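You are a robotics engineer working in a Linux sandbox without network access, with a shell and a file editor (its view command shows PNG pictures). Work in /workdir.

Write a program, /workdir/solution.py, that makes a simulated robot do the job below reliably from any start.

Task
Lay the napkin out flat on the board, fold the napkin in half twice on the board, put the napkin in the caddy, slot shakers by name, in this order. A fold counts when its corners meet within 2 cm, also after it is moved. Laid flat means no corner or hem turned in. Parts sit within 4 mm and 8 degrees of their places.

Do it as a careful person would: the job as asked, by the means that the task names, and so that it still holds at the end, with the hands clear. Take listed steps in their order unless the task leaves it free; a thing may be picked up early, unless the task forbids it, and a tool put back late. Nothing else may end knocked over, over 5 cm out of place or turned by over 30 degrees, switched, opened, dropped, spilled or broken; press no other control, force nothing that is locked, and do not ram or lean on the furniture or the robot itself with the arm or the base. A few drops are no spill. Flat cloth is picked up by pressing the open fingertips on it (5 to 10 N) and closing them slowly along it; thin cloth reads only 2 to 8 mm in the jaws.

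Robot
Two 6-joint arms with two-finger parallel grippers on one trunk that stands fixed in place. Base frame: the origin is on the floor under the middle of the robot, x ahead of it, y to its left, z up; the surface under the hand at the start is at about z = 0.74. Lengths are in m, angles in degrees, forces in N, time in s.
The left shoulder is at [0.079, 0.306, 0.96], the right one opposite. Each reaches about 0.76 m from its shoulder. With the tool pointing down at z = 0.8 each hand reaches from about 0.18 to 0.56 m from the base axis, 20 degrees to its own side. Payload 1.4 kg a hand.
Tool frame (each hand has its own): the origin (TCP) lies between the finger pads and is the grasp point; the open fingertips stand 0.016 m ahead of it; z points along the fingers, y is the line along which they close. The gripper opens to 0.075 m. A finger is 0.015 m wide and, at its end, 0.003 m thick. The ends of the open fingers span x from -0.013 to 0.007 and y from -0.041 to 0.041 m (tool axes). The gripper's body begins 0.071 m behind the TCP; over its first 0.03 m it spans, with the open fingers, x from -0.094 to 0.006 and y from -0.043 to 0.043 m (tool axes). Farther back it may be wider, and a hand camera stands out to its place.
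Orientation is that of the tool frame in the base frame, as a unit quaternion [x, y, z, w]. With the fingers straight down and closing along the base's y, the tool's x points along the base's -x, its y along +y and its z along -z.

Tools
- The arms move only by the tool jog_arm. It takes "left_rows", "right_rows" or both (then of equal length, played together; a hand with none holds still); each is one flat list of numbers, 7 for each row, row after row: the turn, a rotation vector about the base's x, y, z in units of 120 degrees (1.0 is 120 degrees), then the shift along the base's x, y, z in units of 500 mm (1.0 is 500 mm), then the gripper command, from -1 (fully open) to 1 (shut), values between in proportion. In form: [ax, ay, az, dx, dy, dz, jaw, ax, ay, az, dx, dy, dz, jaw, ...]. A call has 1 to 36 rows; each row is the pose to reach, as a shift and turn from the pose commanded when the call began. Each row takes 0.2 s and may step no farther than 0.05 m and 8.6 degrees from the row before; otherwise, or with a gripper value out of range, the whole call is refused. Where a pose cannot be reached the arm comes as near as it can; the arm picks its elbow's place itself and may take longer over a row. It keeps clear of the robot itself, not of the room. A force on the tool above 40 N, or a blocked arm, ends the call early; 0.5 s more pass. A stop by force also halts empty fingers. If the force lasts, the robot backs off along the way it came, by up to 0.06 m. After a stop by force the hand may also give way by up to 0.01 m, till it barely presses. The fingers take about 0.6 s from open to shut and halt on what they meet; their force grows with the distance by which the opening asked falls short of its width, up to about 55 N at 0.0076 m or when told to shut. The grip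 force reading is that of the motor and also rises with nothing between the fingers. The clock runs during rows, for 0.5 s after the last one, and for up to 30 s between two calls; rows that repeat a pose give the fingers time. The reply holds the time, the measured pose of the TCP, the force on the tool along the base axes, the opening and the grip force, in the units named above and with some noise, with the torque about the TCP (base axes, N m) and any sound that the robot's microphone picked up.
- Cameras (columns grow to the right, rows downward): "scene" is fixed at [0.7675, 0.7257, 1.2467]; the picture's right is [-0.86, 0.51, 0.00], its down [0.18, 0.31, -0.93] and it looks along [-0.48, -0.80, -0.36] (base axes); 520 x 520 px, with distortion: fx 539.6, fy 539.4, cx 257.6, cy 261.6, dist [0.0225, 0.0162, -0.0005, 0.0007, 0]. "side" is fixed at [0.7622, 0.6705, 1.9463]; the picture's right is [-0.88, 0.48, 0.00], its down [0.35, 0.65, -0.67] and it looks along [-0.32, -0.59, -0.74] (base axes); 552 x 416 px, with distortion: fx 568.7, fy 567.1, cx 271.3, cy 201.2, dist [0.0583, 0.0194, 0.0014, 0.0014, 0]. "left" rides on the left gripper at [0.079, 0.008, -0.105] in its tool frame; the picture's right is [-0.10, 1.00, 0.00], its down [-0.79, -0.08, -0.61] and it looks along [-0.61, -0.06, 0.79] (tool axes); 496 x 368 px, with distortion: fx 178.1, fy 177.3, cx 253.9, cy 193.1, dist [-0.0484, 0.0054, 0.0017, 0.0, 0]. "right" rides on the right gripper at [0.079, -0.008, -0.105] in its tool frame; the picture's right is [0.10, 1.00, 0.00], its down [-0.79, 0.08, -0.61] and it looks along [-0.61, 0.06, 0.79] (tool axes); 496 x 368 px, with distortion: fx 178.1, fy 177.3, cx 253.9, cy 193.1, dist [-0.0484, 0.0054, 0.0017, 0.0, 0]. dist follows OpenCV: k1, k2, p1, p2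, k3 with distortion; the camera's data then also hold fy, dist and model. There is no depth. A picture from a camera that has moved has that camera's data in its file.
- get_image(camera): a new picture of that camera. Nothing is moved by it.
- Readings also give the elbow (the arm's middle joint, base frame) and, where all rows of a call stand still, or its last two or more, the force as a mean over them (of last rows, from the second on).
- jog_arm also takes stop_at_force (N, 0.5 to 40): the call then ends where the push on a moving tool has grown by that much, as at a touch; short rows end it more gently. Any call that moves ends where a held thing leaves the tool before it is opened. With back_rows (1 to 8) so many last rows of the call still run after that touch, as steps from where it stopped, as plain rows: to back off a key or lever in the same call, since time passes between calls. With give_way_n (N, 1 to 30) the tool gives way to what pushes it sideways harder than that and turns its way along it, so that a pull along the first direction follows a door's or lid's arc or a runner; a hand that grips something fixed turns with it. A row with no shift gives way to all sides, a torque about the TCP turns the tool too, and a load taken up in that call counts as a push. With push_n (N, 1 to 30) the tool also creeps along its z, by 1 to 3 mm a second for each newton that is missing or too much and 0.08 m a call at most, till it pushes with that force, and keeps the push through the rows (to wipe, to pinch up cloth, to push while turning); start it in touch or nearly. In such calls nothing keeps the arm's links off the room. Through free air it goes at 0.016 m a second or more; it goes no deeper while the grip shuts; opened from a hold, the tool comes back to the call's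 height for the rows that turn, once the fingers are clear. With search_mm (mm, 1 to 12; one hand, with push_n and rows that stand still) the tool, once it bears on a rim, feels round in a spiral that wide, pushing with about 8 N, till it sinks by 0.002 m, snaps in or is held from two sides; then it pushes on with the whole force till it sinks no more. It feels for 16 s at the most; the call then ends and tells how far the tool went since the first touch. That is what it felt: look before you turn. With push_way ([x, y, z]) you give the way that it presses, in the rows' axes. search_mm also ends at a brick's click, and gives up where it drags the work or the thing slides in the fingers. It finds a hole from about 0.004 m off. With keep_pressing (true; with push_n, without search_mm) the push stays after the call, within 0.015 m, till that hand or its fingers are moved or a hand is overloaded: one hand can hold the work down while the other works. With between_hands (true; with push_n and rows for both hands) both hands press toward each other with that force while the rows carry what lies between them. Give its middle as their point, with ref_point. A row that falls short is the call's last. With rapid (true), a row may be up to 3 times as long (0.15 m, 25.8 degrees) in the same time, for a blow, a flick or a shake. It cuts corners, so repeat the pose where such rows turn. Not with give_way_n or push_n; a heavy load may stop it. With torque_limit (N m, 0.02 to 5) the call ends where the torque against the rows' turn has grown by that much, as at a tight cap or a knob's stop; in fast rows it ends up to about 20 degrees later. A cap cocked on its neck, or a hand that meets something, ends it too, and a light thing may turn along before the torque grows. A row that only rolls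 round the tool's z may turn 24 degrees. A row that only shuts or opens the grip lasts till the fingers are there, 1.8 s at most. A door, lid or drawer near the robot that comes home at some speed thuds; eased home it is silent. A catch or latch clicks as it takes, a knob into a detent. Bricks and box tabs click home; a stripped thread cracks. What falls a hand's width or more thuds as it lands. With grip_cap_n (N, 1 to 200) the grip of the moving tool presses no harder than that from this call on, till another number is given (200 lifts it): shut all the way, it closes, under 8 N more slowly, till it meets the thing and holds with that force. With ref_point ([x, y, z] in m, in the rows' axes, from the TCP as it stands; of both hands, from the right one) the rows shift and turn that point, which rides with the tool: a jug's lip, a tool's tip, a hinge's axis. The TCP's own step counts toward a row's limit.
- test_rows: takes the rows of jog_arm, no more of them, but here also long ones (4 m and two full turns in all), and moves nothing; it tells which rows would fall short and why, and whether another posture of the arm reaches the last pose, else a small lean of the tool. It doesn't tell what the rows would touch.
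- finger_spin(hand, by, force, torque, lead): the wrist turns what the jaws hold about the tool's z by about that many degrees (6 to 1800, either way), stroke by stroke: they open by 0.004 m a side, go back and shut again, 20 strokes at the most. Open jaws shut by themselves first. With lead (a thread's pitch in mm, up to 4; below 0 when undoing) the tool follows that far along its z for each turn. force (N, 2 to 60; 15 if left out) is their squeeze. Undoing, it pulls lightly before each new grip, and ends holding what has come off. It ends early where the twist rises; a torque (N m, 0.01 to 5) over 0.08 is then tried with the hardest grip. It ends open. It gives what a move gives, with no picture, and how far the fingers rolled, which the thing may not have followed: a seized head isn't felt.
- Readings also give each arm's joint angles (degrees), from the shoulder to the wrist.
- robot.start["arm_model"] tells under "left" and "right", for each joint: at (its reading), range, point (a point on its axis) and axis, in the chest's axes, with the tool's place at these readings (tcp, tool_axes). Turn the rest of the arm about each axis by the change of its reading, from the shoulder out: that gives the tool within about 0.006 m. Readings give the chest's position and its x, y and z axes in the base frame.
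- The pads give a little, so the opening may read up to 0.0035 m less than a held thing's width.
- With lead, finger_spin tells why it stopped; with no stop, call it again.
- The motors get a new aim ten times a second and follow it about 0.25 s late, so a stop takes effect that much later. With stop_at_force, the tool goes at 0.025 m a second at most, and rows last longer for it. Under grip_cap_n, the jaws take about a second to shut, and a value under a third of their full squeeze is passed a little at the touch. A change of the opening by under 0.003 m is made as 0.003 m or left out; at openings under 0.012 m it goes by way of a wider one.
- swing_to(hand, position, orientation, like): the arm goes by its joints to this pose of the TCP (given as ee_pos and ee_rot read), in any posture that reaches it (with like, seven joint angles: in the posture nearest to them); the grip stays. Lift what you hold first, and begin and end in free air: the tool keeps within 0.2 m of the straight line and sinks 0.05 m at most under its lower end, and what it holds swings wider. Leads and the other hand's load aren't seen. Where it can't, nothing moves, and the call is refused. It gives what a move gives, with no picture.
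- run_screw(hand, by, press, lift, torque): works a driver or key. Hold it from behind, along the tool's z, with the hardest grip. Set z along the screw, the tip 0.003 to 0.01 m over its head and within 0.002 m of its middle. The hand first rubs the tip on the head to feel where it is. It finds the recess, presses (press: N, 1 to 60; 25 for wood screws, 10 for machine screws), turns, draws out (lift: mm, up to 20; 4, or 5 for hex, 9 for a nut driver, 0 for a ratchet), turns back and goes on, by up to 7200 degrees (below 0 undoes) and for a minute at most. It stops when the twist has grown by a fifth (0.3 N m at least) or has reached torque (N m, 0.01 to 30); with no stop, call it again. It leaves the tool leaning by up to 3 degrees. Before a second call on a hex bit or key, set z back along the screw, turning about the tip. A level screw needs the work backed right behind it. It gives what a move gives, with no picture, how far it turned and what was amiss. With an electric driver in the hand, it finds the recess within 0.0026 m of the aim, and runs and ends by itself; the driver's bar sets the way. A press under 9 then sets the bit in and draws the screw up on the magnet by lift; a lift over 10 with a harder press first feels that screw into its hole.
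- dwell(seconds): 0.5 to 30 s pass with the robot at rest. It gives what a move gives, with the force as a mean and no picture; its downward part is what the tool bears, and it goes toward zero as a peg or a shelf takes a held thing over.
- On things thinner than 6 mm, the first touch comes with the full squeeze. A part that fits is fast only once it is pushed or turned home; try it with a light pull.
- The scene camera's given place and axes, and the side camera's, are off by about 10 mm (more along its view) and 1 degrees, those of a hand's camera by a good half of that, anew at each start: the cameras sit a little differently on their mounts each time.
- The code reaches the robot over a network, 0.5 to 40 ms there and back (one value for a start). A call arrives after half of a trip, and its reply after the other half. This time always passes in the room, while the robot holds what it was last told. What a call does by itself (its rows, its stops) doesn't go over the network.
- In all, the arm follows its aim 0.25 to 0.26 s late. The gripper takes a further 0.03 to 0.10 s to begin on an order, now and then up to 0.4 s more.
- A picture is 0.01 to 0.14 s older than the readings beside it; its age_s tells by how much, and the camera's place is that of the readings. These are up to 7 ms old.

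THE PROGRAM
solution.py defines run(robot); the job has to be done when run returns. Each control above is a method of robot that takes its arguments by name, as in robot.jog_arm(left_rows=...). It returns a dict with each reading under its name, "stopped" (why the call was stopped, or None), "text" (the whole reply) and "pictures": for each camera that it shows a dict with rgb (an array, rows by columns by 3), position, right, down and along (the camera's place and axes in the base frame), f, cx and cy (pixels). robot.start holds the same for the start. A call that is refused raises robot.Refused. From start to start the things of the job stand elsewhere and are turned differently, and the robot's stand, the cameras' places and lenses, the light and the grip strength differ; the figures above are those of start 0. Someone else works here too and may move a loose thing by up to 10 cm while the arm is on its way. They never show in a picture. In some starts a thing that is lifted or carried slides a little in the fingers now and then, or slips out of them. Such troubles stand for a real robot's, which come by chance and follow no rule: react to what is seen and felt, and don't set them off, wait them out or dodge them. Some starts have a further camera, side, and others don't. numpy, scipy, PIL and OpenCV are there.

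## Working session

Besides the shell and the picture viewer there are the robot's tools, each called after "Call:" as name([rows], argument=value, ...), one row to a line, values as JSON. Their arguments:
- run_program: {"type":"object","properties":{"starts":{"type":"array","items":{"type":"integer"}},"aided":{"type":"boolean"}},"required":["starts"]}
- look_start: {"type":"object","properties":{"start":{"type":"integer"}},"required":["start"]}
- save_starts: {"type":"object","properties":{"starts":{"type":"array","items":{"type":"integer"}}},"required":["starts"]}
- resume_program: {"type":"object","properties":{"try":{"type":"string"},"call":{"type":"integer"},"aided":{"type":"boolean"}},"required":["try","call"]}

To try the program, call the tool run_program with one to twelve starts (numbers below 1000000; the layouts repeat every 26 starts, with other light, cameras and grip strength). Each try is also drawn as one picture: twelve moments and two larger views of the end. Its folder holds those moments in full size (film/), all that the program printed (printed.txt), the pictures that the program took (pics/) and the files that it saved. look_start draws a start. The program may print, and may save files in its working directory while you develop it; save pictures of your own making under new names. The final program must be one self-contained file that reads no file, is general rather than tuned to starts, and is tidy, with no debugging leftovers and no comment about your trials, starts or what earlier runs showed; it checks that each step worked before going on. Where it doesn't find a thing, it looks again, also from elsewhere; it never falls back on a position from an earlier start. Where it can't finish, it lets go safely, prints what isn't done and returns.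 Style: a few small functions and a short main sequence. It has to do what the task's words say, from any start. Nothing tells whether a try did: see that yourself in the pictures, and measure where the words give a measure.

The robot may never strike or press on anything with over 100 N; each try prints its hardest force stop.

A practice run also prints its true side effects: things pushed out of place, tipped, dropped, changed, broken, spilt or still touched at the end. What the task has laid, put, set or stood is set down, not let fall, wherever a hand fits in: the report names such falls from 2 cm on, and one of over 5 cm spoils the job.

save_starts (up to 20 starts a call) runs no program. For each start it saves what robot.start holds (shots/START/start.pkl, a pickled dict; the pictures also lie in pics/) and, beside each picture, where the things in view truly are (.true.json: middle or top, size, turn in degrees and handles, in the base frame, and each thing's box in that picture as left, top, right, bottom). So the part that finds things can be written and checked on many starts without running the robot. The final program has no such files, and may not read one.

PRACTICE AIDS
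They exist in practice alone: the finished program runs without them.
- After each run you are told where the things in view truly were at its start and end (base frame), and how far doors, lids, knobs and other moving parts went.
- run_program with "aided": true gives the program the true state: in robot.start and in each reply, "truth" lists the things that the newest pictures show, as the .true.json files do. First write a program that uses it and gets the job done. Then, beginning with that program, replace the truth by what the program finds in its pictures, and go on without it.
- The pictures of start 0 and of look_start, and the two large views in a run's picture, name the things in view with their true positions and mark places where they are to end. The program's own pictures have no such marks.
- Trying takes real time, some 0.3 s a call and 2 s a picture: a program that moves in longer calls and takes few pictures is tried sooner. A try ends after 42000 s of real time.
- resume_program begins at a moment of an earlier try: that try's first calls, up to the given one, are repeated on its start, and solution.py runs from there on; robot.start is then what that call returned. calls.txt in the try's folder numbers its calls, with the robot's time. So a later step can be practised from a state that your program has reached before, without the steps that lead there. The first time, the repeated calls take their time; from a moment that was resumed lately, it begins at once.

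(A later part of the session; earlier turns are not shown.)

Call:
run_program(starts=[3146,3147,3148,3149,3150,3152,3153,3155,3158,3159,3160,3165], aided=true)

```text
start 3146: the program ran to its end; ended at 292 s after 235 calls; force stops 0; side effects: none; picture: runs/116_start3146/film.png
truly, at the start (base frame, m): napkin middle [0.439, -0.191, 0.775], its own corners [[0.583, -0.25, 0.775], [0.532, -0.058, 0.763], [0.321, -0.192, 0.763], [0.35, -0.325, 0.763]], 45% lying open; board top [0.41, -0.222, 0.762], turned -89.0 degrees; caddy top [0.353, -0.57, 0.746], turned -90.0 degrees; cheese shaker middle [0.553, 0.094, 0.778], turned 83.0 degrees; chili shaker middle [0.3, 0.094, 0.788], turned 155.0 degrees; basil shaker middle [0.451, 0.136, 0.788], turned 156.0 degrees; garlic shaker middle [0.352, 0.026, 0.788], turned -140.0 degrees; fennel shaker middle [0.382, 0.163, 0.788], turned 89.0 degrees; board middle [0.41, -0.222, 0.751], turned -89.0 degrees; caddy middle [0.389, -0.57, 0.755], turned -90.0 degrees; shaker stand middle [0.356, 0.102, 0.753], turned -83.0 degrees
truly, at the end (base frame, m): napkin middle [0.358, -0.579, 0.75], its own corners [[0.305, -0.657, 0.747], [0.287, -0.651, 0.763], [0.282, -0.648, 0.747], [0.302, -0.647, 0.746]], 28% lying open; board top [0.41, -0.222, 0.762], turned -89.0 degrees; caddy top [0.353, -0.57, 0.746], turned -90.0 degrees; cheese shaker middle [0.553, 0.094, 0.778], turned 83.0 degrees; chili shaker middle [0.3, 0.094, 0.788], turned 155.0 degrees; basil shaker middle [0.451, 0.136, 0.788], turned 156.0 degrees; garlic shaker middle [0.352, 0.026, 0.788], turned -140.0 degrees; fennel shaker middle [0.382, 0.163, 0.788], turned 89.0 degrees; caddy middle [0.389, -0.57, 0.755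], turned -90.0 degrees; board middle [0.41, -0.222, 0.751], turned -89.0 degrees

start 3147: the program ran to its end; ended at 303 s after 228 calls; force stops 0; side effects: none; picture: runs/116_start3147/film.png
truly, at the start (base frame, m): napkin middle [0.496, -0.012, 0.775], its own corners [[0.64, -0.062, 0.776], [0.584, 0.123, 0.763], [0.383, -0.027, 0.764], [0.418, -0.154, 0.763]], 43% lying open; board top [0.502, -0.015, 0.762], turned -91.0 degrees; caddy top [0.453, -0.37, 0.746], turned -90.0 degrees; cheese shaker middle [0.559, 0.274, 0.788], turned -91.0 degrees; chili shaker middle [0.401, 0.349, 0.788], turned -55.0 degrees; basil shaker middle [0.656, 0.322, 0.778], turned 171.0 degrees; garlic shaker middle [0.388, 0.241, 0.788], turned -71.0 degrees; fennel shaker middle [0.476, 0.354, 0.788], turned 112.0 degrees; board middle [0.502, -0.015, 0.751], turned -91.0 degrees; shaker stand middle [0.47, 0.316, 0.753], turned -91.0 degrees
truly, at the end (base frame, m): napkin middle [0.446, -0.36, 0.753], its own corners [[0.407, -0.298, 0.746], [0.379, -0.443, 0.764], [0.373, -0.443, 0.765], [0.393, -0.433, 0.746]], 27% lying open; board top [0.502, -0.015, 0.762], turned -91.0 degrees; caddy top [0.453, -0.37, 0.746], turned -90.0 degrees; cheese shaker middle [0.559, 0.274, 0.788], turned -91.0 degrees; chili shaker middle [0.401, 0.349, 0.788], turned -55.0 degrees; basil shaker middle [0.656, 0.322, 0.778], turned 171.0 degrees; garlic shaker middle [0.388, 0.241, 0.788], turned -71.0 degrees; fennel shaker middle [0.476, 0.354, 0.788], turned 112.0 degrees; caddy middle [0.489, -0.37, 0.755], turned -90.0 degrees; shaker stand middle [0.47, 0.316, 0.753], turned -91.0 degrees; board middle [0.502, -0.015, 0.751], turned -91.0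 degrees

start 3148: the program ran to its end; ended at 280 s after 208 calls; force stops 0; side effects: none; picture: runs/116_start3148/film.png
truly, at the start (base frame, m): napkin middle [0.481, 0.127, 0.775], its own corners [[0.637, 0.094, 0.763], [0.554, 0.27, 0.763], [0.365, 0.101, 0.765], [0.424, -0.023, 0.763]], 45% lying open; board top [0.515, 0.082, 0.762], turned -90.0 degrees; caddy top [0.453, -0.27, 0.746], turned -90.0 degrees; cheese shaker middle [0.625, 0.341, 0.788], turned 95.0 degrees; chili shaker middle [0.319, 0.401, 0.778], turned -155.0 degrees; basil shaker middle [0.598, 0.429, 0.788], turned 10.0 degrees; garlic shaker middle [0.419, 0.372, 0.788], turned -5.0 degrees; fennel shaker middle [0.486, 0.45, 0.788], turned 114.0 degrees; board middle [0.515, 0.082, 0.751], turned -90.0 degrees; caddy middle [0.489, -0.27, 0.755], turned -90.0 degrees; shaker stand middle [0.518, 0.405, 0.753], turned -88.0 degrees
truly, at the end (base frame, m): napkin middle [0.454, -0.282, 0.752], its own corners [[0.358, -0.214, 0.747], [0.435, -0.224, 0.762], [0.398, -0.207, 0.759], [0.365, -0.217, 0.749]], 25% lying open; board top [0.515, 0.082, 0.762], turned -90.0 degrees; caddy top [0.453, -0.27, 0.746], turned -90.0 degrees; cheese shaker middle [0.625, 0.341, 0.788], turned 95.0 degrees; chili shaker middle [0.319, 0.401, 0.778], turned -155.0 degrees; basil shaker middle [0.598, 0.429, 0.788], turned 10.0 degrees; garlic shaker middle [0.419, 0.372, 0.788], turned -5.0 degrees; fennel shaker middle [0.486, 0.45, 0.788], turned 114.0 degrees; caddy middle [0.489, -0.27, 0.755], turned -90.0 degrees; shaker stand middle [0.518, 0.405, 0.753], turned -88.0 degrees; board middle [0.515, 0.082, 0.751], turned -90.0 degrees

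start 3149: the program ran to its end; ended at 332 s after 229 calls; force stops 0; side effects: none; picture: runs/116_start3149/film.png
truly, at the start (base frame, m): napkin middle [0.457, -0.03, 0.777], its own corners [[0.617, -0.031, 0.776], [0.494, 0.124, 0.763], [0.33, -0.081, 0.767], [0.425, -0.174, 0.763]], 41% lying open; board top [0.463, -0.058, 0.762], turned -92.0 degrees; caddy top [0.403, -0.42, 0.746], turned -90.0 degrees; cheese shaker middle [0.551, 0.263, 0.788], turned -9.0 degrees; chili shaker middle [0.356, 0.306, 0.788], turned -79.0 degrees; basil shaker middle [0.509, 0.315, 0.788], turned 32.0 degrees; garlic shaker middle [0.33, 0.196, 0.788], turned 52.0 degrees; fennel shaker middle [0.422, 0.328, 0.788], turned -25.0 degrees; board middle [0.463, -0.058, 0.751], turned -92.0 degrees; shaker stand middle [0.432, 0.282, 0.753], turned -79.0 degrees; caddy middle [0.439, -0.42, 0.755], turned -90.0 degrees
truly, at the end (base frame, m): napkin middle [0.44, -0.031, 0.767], its own corners [[0.579, -0.109, 0.763], [0.609, 0.091, 0.763], [0.301, 0.125, 0.763], [0.296, -0.192, 0.763]], 82% lying open; board top [0.463, -0.058, 0.762], turned -92.0 degrees; caddy top [0.403, -0.42, 0.746], turned -90.0 degrees; cheese shaker middle [0.551, 0.263, 0.788], turned -9.0 degrees; chili shaker middle [0.356, 0.306, 0.788], turned -79.0 degrees; basil shaker middle [0.509, 0.315, 0.788], turned 32.0 degrees; garlic shaker middle [0.33, 0.196, 0.788], turned 52.0 degrees; fennel shaker middle [0.422, 0.328, 0.788], turned -25.0 degrees; board middle [0.463, -0.058, 0.751], turned -92.0 degrees; shaker stand middle [0.432, 0.282, 0.753], turned -79.0 degrees; caddy middle [0.439, -0.42, 0.755], turned -90.0 degrees

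start 3150: the program ran to its end; ended at 289 s after 226 calls; force stops 0; side effects: garlic shaker is still touched; folding board is still touched; napkin is still touched; picture: runs/116_start3150/film.png
truly, at the start (base frame, m): napkin middle [0.365, -0.224, 0.775], its own corners [[0.517, -0.252, 0.773], [0.435, -0.076, 0.763], [0.254, -0.25, 0.763], [0.312, -0.376, 0.763]], 46% lying open; board top [0.344, -0.21, 0.762], turned -91.0 degrees; caddy top [0.303, -0.57, 0.746], turned -90.0 degrees; cheese shaker middle [0.442, 0.068, 0.788], turned 44.0 degrees; chili shaker middle [0.285, 0.179, 0.788], turned 83.0 degrees; basil shaker middle [0.425, 0.147, 0.788], turned -63.0 degrees; garlic shaker middle [0.279, 0.035, 0.788], turned -126.0 degrees; fennel shaker middle [0.365, 0.092, 0.788], turned -17.0 degrees; board middle [0.344, -0.21, 0.751], turned -91.0 degrees; shaker stand middle [0.334, 0.11, 0.753], turned -90.0 degrees; caddy middle [0.339, -0.57, 0.755], turned -90.0 degrees
truly, at the end (base frame, m): napkin middle [0.411, -0.179, 0.762], its own corners [[0.575, -0.338, 0.741], [0.553, -0.018, 0.742], [0.247, -0.037, 0.763], [0.266, -0.342, 0.77]], 94% lying open; board top [0.344, -0.21, 0.762], turned -91.0 degrees; caddy top [0.303, -0.57, 0.746], turned -90.0 degrees; cheese shaker middle [0.442, 0.07, 0.788], turned 43.0 degrees; chili shaker middle [0.286, 0.183, 0.788], turned 83.0 degrees; basil shaker middle [0.426, 0.149, 0.788], turned -64.0 degrees; garlic shaker middle [0.28, 0.0, 0.777], turned -145.0 degrees; fennel shaker middle [0.365, 0.095, 0.788], turned -18.0 degrees; board middle [0.344, -0.21, 0.751], turned -91.0 degrees; shaker stand middle [0.335, 0.113, 0.753], turned -91.0 degrees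; caddy middle [0.339, -0.57, 0.755], turned -90.0 degrees

start 3152: the program ran to its end; ended at 312 s after 239 calls; force stops 0; side effects: none; picture: runs/116_start3152/film.png
truly, at the start (base frame, m): napkin middle [0.531, -0.107, 0.776], its own corners [[0.679, -0.158, 0.776], [0.619, 0.028, 0.763], [0.41, -0.119, 0.763], [0.446, -0.243, 0.763]], 44% lying open; board top [0.514, -0.116, 0.762], turned -89.0 degrees; caddy top [0.453, -0.47, 0.746], turned -90.0 degrees; cheese shaker middle [0.52, 0.219, 0.788], turned 86.0 degrees; chili shaker middle [0.365, 0.276, 0.788], turned -92.0 degrees; basil shaker middle [0.622, 0.268, 0.778], turned 176.0 degrees; garlic shaker middle [0.371, 0.168, 0.788], turned 78.0 degrees; fennel shaker middle [0.433, 0.243, 0.788], turned -12.0 degrees; board middle [0.514, -0.116, 0.751], turned -89.0 degrees; shaker stand middle [0.459, 0.234, 0.753], turned -92.0 degrees
truly, at the end (base frame, m): napkin middle [0.463, -0.475, 0.753], its own corners [[0.463, -0.401, 0.747], [0.391, -0.547, 0.758], [0.386, -0.557, 0.752], [0.403, -0.556, 0.747]], 29% lying open; board top [0.514, -0.116, 0.762], turned -89.0 degrees; caddy top [0.453, -0.47, 0.746], turned -90.0 degrees; cheese shaker middle [0.52, 0.219, 0.788], turned 86.0 degrees; chili shaker middle [0.365, 0.276, 0.788], turned -92.0 degrees; basil shaker middle [0.622, 0.268, 0.778], turned 176.0 degrees; garlic shaker middle [0.371, 0.168, 0.788], turned 78.0 degrees; fennel shaker middle [0.433, 0.243, 0.788], turned -12.0 degrees; caddy middle [0.489, -0.47, 0.755], turned -90.0 degrees; board middle [0.514, -0.116, 0.751], turned -89.0 degrees; shaker stand middle [0.459, 0.234, 0.753], turned -92.0 degrees

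start 3153: the program ran to its end; ended at 324 s after 253 calls; force stops 0; side effects: none; picture: runs/116_start3153/film.png
truly, at the start (base frame, m): napkin middle [0.411, 0.031, 0.775], its own corners [[0.547, -0.047, 0.777], [0.526, 0.146, 0.763], [0.293, 0.042, 0.763], [0.308, -0.086, 0.763]], 43% lying open; board top [0.409, -0.005, 0.762], turned -90.0 degrees; caddy top [0.353, -0.37, 0.746], turned -90.0 degrees; cheese shaker middle [0.482, 0.283, 0.788], turned 172.0 degrees; chili shaker middle [0.281, 0.364, 0.788], turned -1.0 degrees; basil shaker middle [0.501, 0.37, 0.788], turned 93.0 degrees; garlic shaker middle [0.351, 0.264, 0.788], turned 51.0 degrees; fennel shaker middle [0.422, 0.32, 0.788], turned 15.0 degrees; board middle [0.409, -0.005, 0.751], turned -90.0 degrees; shaker stand middle [0.411, 0.341, 0.753], turned -86.0 degrees; caddy middle [0.389, -0.37, 0.755], turned -90.0 degrees
truly, at the end (base frame, m): napkin middle [0.352, -0.324, 0.761], its own corners [[0.241, -0.241, 0.771], [0.335, -0.364, 0.766], [0.32, -0.462, 0.76], [0.292, -0.239, 0.741]], 34% lying open; board top [0.409, -0.005, 0.762], turned -90.0 degrees; caddy top [0.353, -0.37, 0.746], turned -90.0 degrees; cheese shaker middle [0.482, 0.283, 0.788], turned 172.0 degrees; chili shaker middle [0.281, 0.364, 0.788], turned -1.0 degrees; basil shaker middle [0.501, 0.37, 0.788], turned 93.0 degrees; garlic shaker middle [0.351, 0.264, 0.788], turned 51.0 degrees; fennel shaker middle [0.422, 0.32, 0.788], turned 15.0 degrees; caddy middle [0.389, -0.37, 0.755], turned -90.0 degrees; shaker stand middle [0.411, 0.341, 0.753], turned -86.0 degrees; board middle [0.409, -0.005, 0.751], turned -90.0 degrees

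start 3155: the program ran to its end; ended at 332 s after 258 calls; force stops 0; side effects: none; picture: runs/116_start3155/film.png
truly, at the start (base frame, m): napkin middle [0.436, 0.174, 0.776], its own corners [[0.573, 0.097, 0.774], [0.563, 0.211, 0.793], [0.315, 0.196, 0.763], [0.329, 0.057, 0.763]], 40% lying open; board top [0.441, 0.137, 0.762], turned -90.0 degrees; caddy top [0.403, -0.22, 0.746], turned -90.0 degrees; cheese shaker middle [0.464, 0.389, 0.788], turned -164.0 degrees; chili shaker middle [0.338, 0.529, 0.788], turned 32.0 degrees; basil shaker middle [0.505, 0.513, 0.788], turned -115.0 degrees; garlic shaker middle [0.311, 0.392, 0.788], turned -165.0 degrees; fennel shaker middle [0.425, 0.504, 0.788], turned -175.0 degrees; board middle [0.441, 0.137, 0.751], turned -90.0 degrees; shaker stand middle [0.405, 0.459, 0.753], turned -91.0 degrees; caddy middle [0.439, -0.22, 0.755], turned -90.0 degrees
truly, at the end (base frame, m): napkin middle [0.429, 0.118, 0.769], its own corners [[0.354, 0.041, 0.763], [0.38, 0.175, 0.766], [0.374, 0.059, 0.795], [0.352, 0.036, 0.765]], 28% lying open; board top [0.441, 0.137, 0.762], turned -90.0 degrees; caddy top [0.403, -0.22, 0.746], turned -90.0 degrees; cheese shaker middle [0.464, 0.389, 0.788], turned -164.0 degrees; chili shaker middle [0.338, 0.529, 0.788], turned 32.0 degrees; basil shaker middle [0.505, 0.513, 0.788], turned -115.0 degrees; garlic shaker middle [0.311, 0.392, 0.788], turned -165.0 degrees; fennel shaker middle [0.425, 0.504, 0.788], turned -175.0 degrees; board middle [0.441, 0.137, 0.751], turned -90.0 degrees; shaker stand middle [0.405, 0.459, 0.753], turned -91.0 degrees; caddy middle [0.439, -0.22, 0.755], turned -90.0 degrees

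start 3158: the program ran to its end; ended at 117 s after 82 calls; force stops 0; side effects: none; picture: runs/116_start3158/film.png
truly, at the start (base frame, m): napkin middle [0.54, -0.223, 0.775], its own corners [[0.684, -0.269, 0.776], [0.621, -0.086, 0.763], [0.422, -0.236, 0.763], [0.463, -0.364, 0.763]], 44% lying open; board top [0.509, -0.205, 0.762], turned -90.0 degrees; caddy top [0.453, -0.57, 0.746], turned -90.0 degrees; cheese shaker middle [0.634, 0.085, 0.788], turned 60.0 degrees; chili shaker middle [0.331, 0.137, 0.778], turned -65.0 degrees; basil shaker middle [0.643, 0.159, 0.788], turned -4.0 degrees; garlic shaker middle [0.459, 0.07, 0.788], turned 27.0 degrees; fennel shaker middle [0.48, 0.173, 0.788], turned 136.0 degrees; board middle [0.509, -0.205, 0.751], turned -90.0 degrees; shaker stand middle [0.537, 0.142, 0.753], turned -86.0 degrees
truly, at the end (base frame, m): napkin middle [0.487, -0.208, 0.765], its own corners [[0.654, -0.357, 0.763], [0.624, -0.038, 0.763], [0.314, -0.091, 0.76], [0.412, -0.367, 0.763]], 90% lying open; board top [0.509, -0.205, 0.762], turned -90.0 degrees; caddy top [0.453, -0.57, 0.746], turned -90.0 degrees; cheese shaker middle [0.634, 0.085, 0.788], turned 60.0 degrees; chili shaker middle [0.331, 0.137, 0.778], turned -65.0 degrees; basil shaker middle [0.643, 0.159, 0.788], turned -4.0 degrees; garlic shaker middle [0.459, 0.07, 0.788], turned 27.0 degrees; fennel shaker middle [0.48, 0.173, 0.788], turned 136.0 degrees; board middle [0.509, -0.205, 0.751], turned -90.0 degrees; shaker stand middle [0.537, 0.142, 0.753], turned -86.0 degrees; caddy middle [0.489, -0.57, 0.755], turned -90.0 degrees

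start 3159: the program ran to its end; ended at 399 s after 311 calls; force stops 0; side effects: napkin is still touched; picture: runs/116_start3159/film.png
truly, at the start (base frame, m): napkin middle [0.485, -0.249, 0.775], its own corners [[0.631, -0.287, 0.775], [0.559, -0.107, 0.763], [0.364, -0.266, 0.763], [0.414, -0.396, 0.763]], 45% lying open; board top [0.44, -0.26, 0.762], turned -90.0 degrees; caddy top [0.403, -0.62, 0.746], turned -90.0 degrees; cheese shaker middle [0.613, 0.032, 0.778], turned -3.0 degrees; chili shaker middle [0.294, 0.038, 0.788], turned -175.0 degrees; basil shaker middle [0.501, 0.108, 0.788], turned -110.0 degrees; garlic shaker middle [0.396, 0.016, 0.788], turned -109.0 degrees; fennel shaker middle [0.419, 0.124, 0.788], turned -2.0 degrees; board middle [0.44, -0.26, 0.751], turned -90.0 degrees; shaker stand middle [0.421, 0.095, 0.753], turned -81.0 degrees; caddy middle [0.439, -0.62, 0.755], turned -90.0 degrees
truly, at the end (base frame, m): napkin middle [0.419, -0.247, 0.764], its own corners [[0.342, -0.413, 0.763], [0.37, -0.131, 0.77], [0.39, -0.113, 0.774], [0.331, -0.392, 0.763]], 49% lying open; board top [0.44, -0.26, 0.762], turned -90.0 degrees; caddy top [0.403, -0.62, 0.746], turned -90.0 degrees; cheese shaker middle [0.613, 0.032, 0.778], turned -3.0 degrees; chili shaker middle [0.294, 0.038, 0.788], turned -175.0 degrees; basil shaker middle [0.501, 0.108, 0.788], turned -110.0 degrees; garlic shaker middle [0.396, 0.016, 0.788], turned -109.0 degrees; fennel shaker middle [0.419, 0.124, 0.788], turned -2.0 degrees; board middle [0.44, -0.26, 0.751], turned -90.0 degrees; shaker stand middle [0.421, 0.095, 0.753], turned -81.0 degrees

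start 3160: the program ran to its end; ended at 332 s after 261 calls; force stops 0; side effects: napkin is still touched; picture: runs/116_start3160/film.png
truly, at the start (base frame, m): napkin middle [0.396, 0.222, 0.775], its own corners [[0.543, 0.162, 0.776], [0.494, 0.35, 0.763], [0.271, 0.222, 0.763], [0.297, 0.1, 0.763]], 44% lying open; board top [0.402, 0.197, 0.762], turned -89.0 degrees; caddy top [0.353, -0.17, 0.746], turned -90.0 degrees; cheese shaker middle [0.458, 0.458, 0.788], turned -66.0 degrees; chili shaker middle [0.266, 0.518, 0.788], turned 17.0 degrees; basil shaker middle [0.473, 0.543, 0.788], turned -91.0 degrees; garlic shaker middle [0.326, 0.467, 0.788], turned -91.0 degrees; fennel shaker middle [0.408, 0.574, 0.788], turned -41.0 degrees; board middle [0.402, 0.197, 0.751], turned -89.0 degrees; caddy middle [0.389, -0.17, 0.755], turned -90.0 degrees; shaker stand middle [0.397, 0.505, 0.753], turned -91.0 degrees
truly, at the end (base frame, m): napkin middle [0.393, 0.175, 0.763], its own corners [[0.553, 0.01, 0.765], [0.553, 0.327, 0.763], [0.241, 0.332, 0.763], [0.258, 0.067, 0.762]], 98% lying open; board top [0.402, 0.197, 0.762], turned -89.0 degrees; caddy top [0.353, -0.17, 0.746], turned -90.0 degrees; cheese shaker middle [0.458, 0.458, 0.788], turned -66.0 degrees; chili shaker middle [0.266, 0.518, 0.788], turned 17.0 degrees; basil shaker middle [0.473, 0.543, 0.788], turned -91.0 degrees; garlic shaker middle [0.326, 0.467, 0.788], turned -91.0 degrees; fennel shaker middle [0.408, 0.574, 0.788], turned -41.0 degrees; board middle [0.402, 0.197, 0.751], turned -89.0 degrees; caddy middle [0.389, -0.17, 0.755], turned -90.0 degrees

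start 3165: the program ran to its end; ended at 257 s after 200 calls; force stops 0; side effects: none; picture: runs/116_start3165/film.png
truly, at the start (base frame, m): napkin middle [0.456, 0.025, 0.775], its own corners [[0.607, 0.0, 0.776], [0.532, 0.173, 0.763], [0.348, -0.003, 0.763], [0.396, -0.126, 0.763]], 46% lying open; board top [0.459, 0.045, 0.762], turned -90.0 degrees; caddy top [0.403, -0.32, 0.746], turned -90.0 degrees; cheese shaker middle [0.514, 0.318, 0.788], turned 32.0 degrees; chili shaker middle [0.306, 0.413, 0.788], turned -118.0 degrees; basil shaker middle [0.612, 0.428, 0.778], turned -118.0 degrees; garlic shaker middle [0.324, 0.344, 0.788], turned -110.0 degrees; fennel shaker middle [0.406, 0.372, 0.788], turned 66.0 degrees; board middle [0.459, 0.045, 0.751], turned -90.0 degrees; shaker stand middle [0.423, 0.379, 0.753], turned -82.0 degrees; caddy middle [0.439, -0.32, 0.755], turned -90.0 degrees
truly, at the end (base frame, m): napkin middle [0.418, 0.0, 0.767], its own corners [[0.318, -0.055, 0.763], [0.42, 0.053, 0.779], [0.328, -0.063, 0.765], [0.327, -0.051, 0.764]], 25% lying open; board top [0.459, 0.045, 0.762], turned -90.0 degrees; caddy top [0.403, -0.32, 0.746], turned -90.0 degrees; cheese shaker middle [0.514, 0.318, 0.788], turned 32.0 degrees; chili shaker middle [0.306, 0.413, 0.788], turned -118.0 degrees; basil shaker middle [0.612, 0.428, 0.778], turned -118.0 degrees; garlic shaker middle [0.324, 0.344, 0.788], turned -110.0 degrees; fennel shaker middle [0.406, 0.372, 0.788], turned 66.0 degrees; board middle [0.459, 0.045, 0.751], turned -90.0 degrees; caddy middle [0.439, -0.32, 0.755], turned -90.0 degrees; shaker stand middle [0.423, 0.379, 0.753], turned -82.0 degrees
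```

Call:
run_program(starts=[3173,3174,3177,3179,3181,3182,3184,3185,3186,3187,3193,3195], aided=true)

```text
start 3173: the program ran to its end; ended at 355 s after 239 calls; force stops 0; side effects: none; picture: runs/117_start3173/film.png
truly, at the start (base frame, m): napkin middle [0.496, -0.012, 0.775], its own corners [[0.64, -0.062, 0.776], [0.584, 0.123, 0.763], [0.383, -0.027, 0.764], [0.418, -0.154, 0.763]], 43% lying open; board top [0.502, -0.015, 0.762], turned -91.0 degrees; caddy top [0.453, -0.37, 0.746], turned -90.0 degrees; cheese shaker middle [0.559, 0.274, 0.788], turned -91.0 degrees; chili shaker middle [0.401, 0.349, 0.788], turned -55.0 degrees; basil shaker middle [0.656, 0.322, 0.778], turned 171.0 degrees; garlic shaker middle [0.388, 0.241, 0.788], turned -71.0 degrees; fennel shaker middle [0.476, 0.354, 0.788], turned 112.0 degrees; board middle [0.502, -0.015, 0.751], turned -91.0 degrees; shaker stand middle [0.47, 0.316, 0.753], turned -91.0 degrees; caddy middle [0.489, -0.37, 0.755], turned -90.0 degrees
truly, at the end (base frame, m): napkin middle [0.438, -0.358, 0.761], its own corners [[0.522, -0.425, 0.753], [0.457, -0.361, 0.747], [0.355, -0.345, 0.747], [0.427, -0.452, 0.747]], 25% lying open; board top [0.502, -0.015, 0.762], turned -91.0 degrees; caddy top [0.452, -0.369, 0.746], turned -90.0 degrees; cheese shaker middle [0.559, 0.274, 0.788], turned -91.0 degrees; chili shaker middle [0.401, 0.349, 0.788], turned -55.0 degrees; basil shaker middle [0.656, 0.322, 0.778], turned 171.0 degrees; garlic shaker middle [0.624, -0.418, 0.784], turned -161.0 degrees; fennel shaker middle [0.476, 0.354, 0.788], turned 112.0 degrees; caddy middle [0.489, -0.369, 0.755], turned -90.0 degrees; shaker stand middle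 [0.47, 0.316, 0.753], turned -91.0 degrees; board middle [0.502, -0.015, 0.751], turned -91.0 degrees

start 3174: the program ran to its end; ended at 436 s after 360 calls; force stops 0; side effects: none; picture: runs/117_start3174/film.png
truly, at the start (base frame, m): napkin middle [0.481, 0.127, 0.775], its own corners [[0.637, 0.094, 0.763], [0.554, 0.27, 0.763], [0.365, 0.101, 0.765], [0.424, -0.023, 0.763]], 45% lying open; board top [0.515, 0.082, 0.762], turned -90.0 degrees; caddy top [0.453, -0.27, 0.746], turned -90.0 degrees; cheese shaker middle [0.625, 0.341, 0.788], turned 95.0 degrees; chili shaker middle [0.319, 0.401, 0.778], turned -155.0 degrees; basil shaker middle [0.598, 0.429, 0.788], turned 10.0 degrees; garlic shaker middle [0.419, 0.372, 0.788], turned -5.0 degrees; fennel shaker middle [0.486, 0.45, 0.788], turned 114.0 degrees; board middle [0.515, 0.082, 0.751], turned -90.0 degrees; caddy middle [0.489, -0.27, 0.755], turned -90.0 degrees; shaker stand middle [0.518, 0.405, 0.753], turned -88.0 degrees
truly, at the end (base frame, m): napkin middle [0.428, -0.263, 0.764], its own corners [[0.444, -0.328, 0.753], [0.422, -0.251, 0.747], [0.357, -0.298, 0.747], [0.386, -0.307, 0.747]], 21% lying open; board top [0.515, 0.082, 0.762], turned -90.0 degrees; caddy top [0.453, -0.27, 0.746], turned -90.0 degrees; cheese shaker middle [0.625, -0.172, 0.784], turned 82.0 degrees; chili shaker middle [0.625, -0.222, 0.784], turned 136.0 degrees; basil shaker middle [0.625, -0.271, 0.784], turned -82.0 degrees; garlic shaker middle [0.624, -0.319, 0.784], turned -116.0 degrees; fennel shaker middle [0.625, -0.368, 0.784], turned 1.0 degrees; caddy middle [0.489, -0.27, 0.755], turned -90.0 degrees; shaker stand middle [0.518, 0.405, 0.753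], turned -88.0 degrees; board middle [0.515, 0.082, 0.751], turned -90.0 degrees

start 3177: the program ran to its end; ended at 481 s after 419 calls; force stops 0; side effects: none; picture: runs/117_start3177/film.png
truly, at the start (base frame, m): napkin middle [0.366, 0.384, 0.776], its own corners [[0.508, 0.328, 0.775], [0.465, 0.517, 0.763], [0.239, 0.374, 0.763], [0.28, 0.25, 0.763]], 43% lying open; board top [0.359, 0.344, 0.762], turned -87.0 degrees; caddy top [0.303, -0.02, 0.746], turned -90.0 degrees; cheese shaker middle [0.437, 0.629, 0.788], turned -135.0 degrees; chili shaker middle [0.246, 0.72, 0.788], turned -86.0 degrees; basil shaker middle [0.443, 0.71, 0.788], turned 69.0 degrees; garlic shaker middle [0.234, 0.647, 0.788], turned -176.0 degrees; fennel shaker middle [0.312, 0.719, 0.788], turned 149.0 degrees; caddy middle [0.339, -0.02, 0.755], turned -90.0 degrees; shaker stand middle [0.344, 0.686, 0.753], turned -86.0 degrees; board middle [0.359, 0.344, 0.751], turned -87.0 degrees
truly, at the end (base frame, m): napkin middle [0.285, -0.027, 0.773], its own corners [[0.407, -0.061, 0.76], [0.349, 0.002, 0.747], [0.25, 0.017, 0.748], [0.264, -0.127, 0.747]], 21% lying open; board top [0.359, 0.344, 0.762], turned -87.0 degrees; caddy top [0.303, -0.02, 0.746], turned -90.0 degrees; cheese shaker middle [0.476, 0.077, 0.784], turned 125.0 degrees; chili shaker middle [0.475, 0.03, 0.784], turned 149.0 degrees; basil shaker middle [0.473, -0.02, 0.784], turned 23.0 degrees; garlic shaker middle [0.475, -0.071, 0.784], turned 64.0 degrees; fennel shaker middle [0.475, -0.119, 0.784], turned 65.0 degrees; caddy middle [0.34, -0.02, 0.755], turned -90.0 degrees; board middle [0.359, 0.344, 0.751], turned -87.0 degrees; shaker stand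 middle [0.344, 0.686, 0.753], turned -86.0 degrees

start 3179: the program ran to its end; ended at 470 s after 391 calls; force stops 0; side effects: none; picture: runs/117_start3179/film.png
truly, at the start (base frame, m): napkin middle [0.411, 0.031, 0.775], its own corners [[0.547, -0.047, 0.777], [0.526, 0.146, 0.763], [0.293, 0.042, 0.763], [0.308, -0.086, 0.763]], 43% lying open; board top [0.409, -0.005, 0.762], turned -90.0 degrees; caddy top [0.353, -0.37, 0.746], turned -90.0 degrees; cheese shaker middle [0.482, 0.283, 0.788], turned 172.0 degrees; chili shaker middle [0.281, 0.364, 0.788], turned -1.0 degrees; basil shaker middle [0.501, 0.37, 0.788], turned 93.0 degrees; garlic shaker middle [0.351, 0.264, 0.788], turned 51.0 degrees; fennel shaker middle [0.422, 0.32, 0.788], turned 15.0 degrees; board middle [0.409, -0.005, 0.751], turned -90.0 degrees; shaker stand middle [0.411, 0.341, 0.753], turned -86.0 degrees; caddy middle [0.389, -0.37, 0.755], turned -90.0 degrees
truly, at the end (base frame, m): napkin middle [0.329, -0.377, 0.773], its own corners [[0.43, -0.414, 0.761], [0.37, -0.349, 0.747], [0.258, -0.34, 0.747], [0.336, -0.461, 0.747]], 21% lying open; board top [0.409, -0.005, 0.762], turned -90.0 degrees; caddy top [0.353, -0.37, 0.746], turned -90.0 degrees; cheese shaker middle [0.525, -0.273, 0.784], turned 30.0 degrees; chili shaker middle [0.525, -0.32, 0.784], turned -79.0 degrees; basil shaker middle [0.525, -0.371, 0.784], turned -73.0 degrees; garlic shaker middle [0.524, -0.418, 0.784], turned 77.0 degrees; fennel shaker middle [0.525, -0.467, 0.784], turned -138.0 degrees; caddy middle [0.389, -0.37, 0.755], turned -90.0 degrees; shaker stand middle [0.411, 0.341, 0.753], turned -86.0 degrees

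start 3181: the program ran to its end; ended at 457 s after 362 calls; force stops 0; side effects: none; picture: runs/117_start3181/film.png
truly, at the start (base frame, m): napkin middle [0.436, 0.174, 0.776], its own corners [[0.573, 0.097, 0.774], [0.563, 0.211, 0.793], [0.315, 0.196, 0.763], [0.329, 0.057, 0.763]], 40% lying open; board top [0.441, 0.137, 0.762], turned -90.0 degrees; caddy top [0.403, -0.22, 0.746], turned -90.0 degrees; cheese shaker middle [0.464, 0.389, 0.788], turned -164.0 degrees; chili shaker middle [0.338, 0.529, 0.788], turned 32.0 degrees; basil shaker middle [0.505, 0.513, 0.788], turned -115.0 degrees; garlic shaker middle [0.311, 0.392, 0.788], turned -165.0 degrees; fennel shaker middle [0.425, 0.504, 0.788], turned -175.0 degrees; board middle [0.441, 0.137, 0.751], turned -90.0 degrees; shaker stand middle [0.405, 0.459, 0.753], turned -91.0 degrees; caddy middle [0.439, -0.22, 0.755], turned -90.0 degrees
truly, at the end (base frame, m): napkin middle [0.376, -0.229, 0.772], its own corners [[0.401, -0.297, 0.747], [0.363, -0.22, 0.747], [0.257, -0.27, 0.75], [0.322, -0.258, 0.747]], 19% lying open; board top [0.441, 0.137, 0.762], turned -90.0 degrees; caddy top [0.403, -0.22, 0.746], turned -90.0 degrees; cheese shaker middle [0.576, -0.122, 0.784], turned 132.0 degrees; chili shaker middle [0.575, -0.171, 0.784], turned -51.0 degrees; basil shaker middle [0.575, -0.22, 0.784], turned -59.0 degrees; garlic shaker middle [0.575, -0.27, 0.784], turned 137.0 degrees; fennel shaker middle [0.575, -0.318, 0.784], turned -79.0 degrees; caddy middle [0.439, -0.22, 0.755], turned -90.0 degrees; shaker stand middle [0.405, 0.459, 0.753], turned -91.0 degrees

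start 3182: the program ran to its end; ended at 439 s after 385 calls; force stops 0; side effects: none; picture: runs/117_start3182/film.png
truly, at the start (base frame, m): napkin middle [0.387, -0.065, 0.776], its own corners [[0.534, -0.124, 0.776], [0.495, 0.063, 0.763], [0.272, -0.071, 0.763], [0.297, -0.197, 0.763]], 45% lying open; board top [0.408, -0.11, 0.762], turned -89.0 degrees; caddy top [0.353, -0.47, 0.746], turned -90.0 degrees; cheese shaker middle [0.465, 0.176, 0.788], turned 16.0 degrees; chili shaker middle [0.299, 0.269, 0.788], turned 133.0 degrees; basil shaker middle [0.559, 0.253, 0.778], turned -124.0 degrees; garlic shaker middle [0.305, 0.195, 0.788], turned 95.0 degrees; fennel shaker middle [0.428, 0.243, 0.788], turned 31.0 degrees; shaker stand middle [0.357, 0.221, 0.753], turned -87.0 degrees; board middle [0.408, -0.11, 0.751], turned -89.0 degrees
truly, at the end (base frame, m): napkin middle [0.342, -0.474, 0.77], its own corners [[0.46, -0.525, 0.758], [0.393, -0.447, 0.747], [0.27, -0.461, 0.751], [0.351, -0.545, 0.747]], 27% lying open; board top [0.408, -0.11, 0.762], turned -89.0 degrees; caddy top [0.353, -0.47, 0.746], turned -90.0 degrees; cheese shaker middle [0.526, -0.372, 0.784], turned -122.0 degrees; chili shaker middle [0.525, -0.421, 0.784], turned -6.0 degrees; basil shaker middle [0.525, -0.47, 0.784], turned 88.0 degrees; garlic shaker middle [0.525, -0.519, 0.784], turned 26.0 degrees; fennel shaker middle [0.525, -0.569, 0.784], turned -92.0 degrees; caddy middle [0.389, -0.47, 0.755], turned -90.0 degrees; shaker stand middle [0.356, 0.221, 0.753], turned -87.0 degrees; board middle [0.408, -0.11, 0.751], turned -89.0 degrees
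truly, parts that move: second light switch rocker turns from -7 (shut) to 7 (open) degrees: 7 at the start, 7 to 7 on the way, 7 at the end

start 3184: the program ran to its end; ended at 621 s after 529 calls; force stops 0; side effects: fennel shaker is still touched; picture: runs/117_start3184/film.png
truly, at the start (base frame, m): napkin middle [0.54, -0.223, 0.775], its own corners [[0.684, -0.269, 0.776], [0.621, -0.086, 0.763], [0.422, -0.236, 0.763], [0.463, -0.364, 0.763]], 44% lying open; board top [0.509, -0.205, 0.762], turned -90.0 degrees; caddy top [0.453, -0.57, 0.746], turned -90.0 degrees; cheese shaker middle [0.634, 0.085, 0.788], turned 60.0 degrees; chili shaker middle [0.331, 0.137, 0.778], turned -65.0 degrees; basil shaker middle [0.643, 0.159, 0.788], turned -4.0 degrees; garlic shaker middle [0.459, 0.07, 0.788], turned 27.0 degrees; fennel shaker middle [0.48, 0.173, 0.788], turned 136.0 degrees; board middle [0.509, -0.205, 0.751], turned -90.0 degrees; shaker stand middle [0.537, 0.142, 0.753], turned -86.0 degrees
truly, at the end (base frame, m): napkin middle [0.433, -0.573, 0.771], its own corners [[0.501, -0.605, 0.747], [0.444, -0.574, 0.746], [0.366, -0.561, 0.748], [0.402, -0.657, 0.747]], 21% lying open; board top [0.509, -0.205, 0.762], turned -90.0 degrees; caddy top [0.451, -0.568, 0.746], turned -90.0 degrees; cheese shaker middle [0.622, -0.471, 0.784], turned -35.0 degrees; chili shaker middle [0.623, -0.519, 0.784], turned -141.0 degrees; basil shaker middle [0.624, -0.569, 0.784], turned -114.0 degrees; garlic shaker middle [0.624, -0.618, 0.784], turned -78.0 degrees; fennel shaker middle [0.378, -0.067, 0.811], turned 72.0 degrees; board middle [0.509, -0.205, 0.751], turned -90.0 degrees; shaker stand middle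 [0.538, 0.143, 0.753], turned -86.0 degrees

start 3185: the program ran to its end; ended at 588 s after 532 calls; force stops 0; side effects: none; picture: runs/117_start3185/film.png
truly, at the start (base frame, m): napkin middle [0.485, -0.249, 0.775], its own corners [[0.631, -0.287, 0.775], [0.559, -0.107, 0.763], [0.364, -0.266, 0.763], [0.414, -0.396, 0.763]], 45% lying open; board top [0.44, -0.26, 0.762], turned -90.0 degrees; caddy top [0.403, -0.62, 0.746], turned -90.0 degrees; cheese shaker middle [0.613, 0.032, 0.778], turned -3.0 degrees; chili shaker middle [0.294, 0.038, 0.788], turned -175.0 degrees; basil shaker middle [0.501, 0.108, 0.788], turned -110.0 degrees; garlic shaker middle [0.396, 0.016, 0.788], turned -109.0 degrees; fennel shaker middle [0.419, 0.124, 0.788], turned -2.0 degrees; board middle [0.44, -0.26, 0.751], turned -90.0 degrees; shaker stand middle [0.421, 0.095, 0.753], turned -81.0 degrees; caddy middle [0.439, -0.62, 0.755], turned -90.0 degrees
truly, at the end (base frame, m): napkin middle [0.384, -0.613, 0.775], its own corners [[0.504, -0.652, 0.757], [0.435, -0.618, 0.748], [0.32, -0.591, 0.747], [0.314, -0.709, 0.747]], 24% lying open; board top [0.44, -0.26, 0.762], turned -90.0 degrees; caddy top [0.403, -0.621, 0.746], turned -90.0 degrees; cheese shaker middle [0.576, -0.524, 0.784], turned -154.0 degrees; chili shaker middle [0.574, -0.573, 0.784], turned 85.0 degrees; basil shaker middle [0.575, -0.622, 0.784], turned 161.0 degrees; garlic shaker middle [0.575, -0.671, 0.784], turned -44.0 degrees; fennel shaker middle [0.574, -0.719, 0.784], turned -116.0 degrees; caddy middle [0.44, -0.621, 0.755], turned -90.0 degrees; board middle [0.44, -0.26, 0.751], turned -90.0 degrees

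start 3186: the program ran to its end; ended at 311 s after 253 calls; force stops 0; side effects: none; picture: runs/117_start3186/film.png
truly, at the start (base frame, m): napkin middle [0.396, 0.222, 0.775], its own corners [[0.543, 0.162, 0.776], [0.494, 0.35, 0.763], [0.271, 0.222, 0.763], [0.297, 0.1, 0.763]], 44% lying open; board top [0.402, 0.197, 0.762], turned -89.0 degrees; caddy top [0.353, -0.17, 0.746], turned -90.0 degrees; cheese shaker middle [0.458, 0.458, 0.788], turned -66.0 degrees; chili shaker middle [0.266, 0.518, 0.788], turned 17.0 degrees; basil shaker middle [0.473, 0.543, 0.788], turned -91.0 degrees; garlic shaker middle [0.326, 0.467, 0.788], turned -91.0 degrees; fennel shaker middle [0.408, 0.574, 0.788], turned -41.0 degrees; board middle [0.402, 0.197, 0.751], turned -89.0 degrees; caddy middle [0.389, -0.17, 0.755], turned -90.0 degrees; shaker stand middle [0.397, 0.505, 0.753], turned -91.0 degrees
truly, at the end (base frame, m): napkin middle [0.341, -0.164, 0.769], its own corners [[0.464, -0.191, 0.759], [0.352, -0.15, 0.746], [0.303, -0.127, 0.747], [0.26, -0.239, 0.748]], 25% lying open; board top [0.402, 0.197, 0.762], turned -89.0 degrees; caddy top [0.353, -0.17, 0.746], turned -90.0 degrees; cheese shaker middle [0.526, -0.073, 0.784], turned -117.0 degrees; chili shaker middle [0.525, -0.122, 0.784], turned -48.0 degrees; basil shaker middle [0.523, -0.171, 0.784], turned -168.0 degrees; garlic shaker middle [0.524, -0.218, 0.784], turned -150.0 degrees; fennel shaker middle [0.524, -0.267, 0.784], turned 139.0 degrees; caddy middle [0.389, -0.17, 0.755], turned -90.0 degrees; shaker stand middle [0.397, 0.505, 0.753], turned -91.0 degrees; board middle [0.402, 0.197, 0.751], turned -89.0 degrees

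start 3187: the program ran to its end; ended at 376 s after 308 calls; force stops 0; side effects: none; picture: runs/117_start3187/film.png
truly, at the start (base frame, m): napkin middle [0.487, -0.009, 0.775], its own corners [[0.624, -0.089, 0.776], [0.603, 0.104, 0.763], [0.373, 0.0, 0.763], [0.378, -0.126, 0.763]], 45% lying open; board top [0.495, -0.008, 0.762], turned -91.0 degrees; caddy top [0.453, -0.37, 0.746], turned -90.0 degrees; cheese shaker middle [0.62, 0.263, 0.788], turned 12.0 degrees; chili shaker middle [0.318, 0.313, 0.758], turned 96.0 degrees; basil shaker middle [0.629, 0.351, 0.788], turned 157.0 degrees; garlic shaker middle [0.513, 0.264, 0.788], turned 108.0 degrees; fennel shaker middle [0.513, 0.37, 0.788], turned 135.0 degrees; board middle [0.495, -0.008, 0.751], turned -91.0 degrees; shaker stand middle [0.517, 0.321, 0.753], turned -81.0 degrees
truly, at the end (base frame, m): napkin middle [0.425, -0.379, 0.769], its own corners [[0.457, -0.424, 0.747], [0.478, -0.388, 0.747], [0.396, -0.377, 0.746], [0.404, -0.457, 0.747]], 21% lying open; board top [0.495, -0.008, 0.762], turned -91.0 degrees; caddy top [0.453, -0.37, 0.746], turned -90.0 degrees; cheese shaker middle [0.624, -0.272, 0.784], turned -69.0 degrees; chili shaker middle [0.624, -0.321, 0.784], turned 127.0 degrees; basil shaker middle [0.625, -0.37, 0.784], turned 43.0 degrees; garlic shaker middle [0.624, -0.419, 0.784], turned 16.0 degrees; fennel shaker middle [0.624, -0.467, 0.784], turned 8.0 degrees; caddy middle [0.489, -0.37, 0.755], turned -90.0 degrees; shaker stand middle [0.517, 0.321, 0.753], turned -81.0 degrees; board middle [0.495, -0.008, 0.751], turned -91.0 degrees

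start 3193: the program ran to its end; ended at 346 s after 286 calls; force stops 0; side effects: none; picture: runs/117_start3193/film.png
truly, at the start (base frame, m): napkin middle [0.37, -0.089, 0.775], its own corners [[0.522, -0.132, 0.777], [0.461, 0.049, 0.763], [0.251, -0.111, 0.763], [0.291, -0.229, 0.763]], 44% lying open; board top [0.357, -0.068, 0.762], turned -90.0 degrees; caddy top [0.303, -0.42, 0.746], turned -90.0 degrees; cheese shaker middle [0.412, 0.207, 0.788], turned -91.0 degrees; chili shaker middle [0.228, 0.289, 0.788], turned -91.0 degrees; basil shaker middle [0.506, 0.315, 0.778], turned 72.0 degrees; garlic shaker middle [0.207, 0.219, 0.788], turned 55.0 degrees; fennel shaker middle [0.351, 0.276, 0.788], turned -165.0 degrees; board middle [0.357, -0.068, 0.751], turned -90.0 degrees; shaker stand middle [0.322, 0.248, 0.753], turned -91.0 degrees; caddy middle [0.339, -0.42, 0.755], turned -90.0 degrees
truly, at the end (base frame, m): napkin middle [0.288, -0.424, 0.771], its own corners [[0.395, -0.467, 0.754], [0.334, -0.396, 0.747], [0.231, -0.407, 0.747], [0.293, -0.496, 0.747]], 24% lying open; board top [0.357, -0.068, 0.762], turned -90.0 degrees; caddy top [0.303, -0.42, 0.746], turned -90.0 degrees; cheese shaker middle [0.475, -0.322, 0.784], turned 134.0 degrees; chili shaker middle [0.475, -0.371, 0.784], turned 55.0 degrees; basil shaker middle [0.475, -0.42, 0.784], turned -78.0 degrees; garlic shaker middle [0.475, -0.468, 0.784], turned -147.0 degrees; fennel shaker middle [0.475, -0.517, 0.784], turned 55.0 degrees; caddy middle [0.339, -0.42, 0.755], turned -90.0 degrees; shaker stand middle [0.322, 0.248, 0.753], turned -91.0 degrees; board middle [0.357, -0.068, 0.751], turned -90.0 degrees
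truly, parts that move: second light switch rocker turns from -7 (shut) to 7 (open) degrees: 7 at the start, 7 to 7 on the way, 7 at the end

start 3195: the program ran to its end; ended at 497 s after 401 calls; force stops 0; side effects: none; picture: runs/117_start3195/film.png
truly, at the start (base frame, m): napkin middle [0.338, -0.255, 0.775], its own corners [[0.468, -0.34, 0.776], [0.452, -0.145, 0.763], [0.223, -0.241, 0.763], [0.226, -0.37, 0.763]], 43% lying open; board top [0.346, -0.262, 0.762], turned -90.0 degrees; caddy top [0.303, -0.62, 0.746], turned -90.0 degrees; cheese shaker middle [0.412, 0.017, 0.788], turned 111.0 degrees; chili shaker middle [0.247, 0.064, 0.788], turned -58.0 degrees; basil shaker middle [0.423, 0.079, 0.788], turned -49.0 degrees; garlic shaker middle [0.302, 0.03, 0.788], turned -96.0 degrees; fennel shaker middle [0.365, 0.115, 0.788], turned 113.0 degrees; board middle [0.346, -0.262, 0.751], turned -90.0 degrees; caddy middle [0.339, -0.62, 0.755], turned -90.0 degrees; shaker stand middle [0.376, 0.062, 0.753], turned -96.0 degrees
truly, at the end (base frame, m): napkin middle [0.295, -0.626, 0.772], its own corners [[0.393, -0.681, 0.758], [0.311, -0.596, 0.747], [0.24, -0.593, 0.747], [0.275, -0.713, 0.747]], 21% lying open; board top [0.346, -0.262, 0.762], turned -90.0 degrees; caddy top [0.303, -0.62, 0.746], turned -90.0 degrees; cheese shaker middle [0.474, -0.523, 0.784], turned 12.0 degrees; chili shaker middle [0.474, -0.57, 0.784], turned 162.0 degrees; basil shaker middle [0.475, -0.621, 0.784], turned 33.0 degrees; garlic shaker middle [0.474, -0.67, 0.784], turned 66.0 degrees; fennel shaker middle [0.474, -0.718, 0.784], turned -4.0 degrees; caddy middle [0.339, -0.62, 0.755], turned -90.0 degrees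; board middle [0.346, -0.262, 0.751], turned -90.0 degrees
truly, parts that move: second light switch rocker turns from -7 (shut) to 7 (open) degrees: 7 at the start, 7 to 7 on the way, 7 at the end
```

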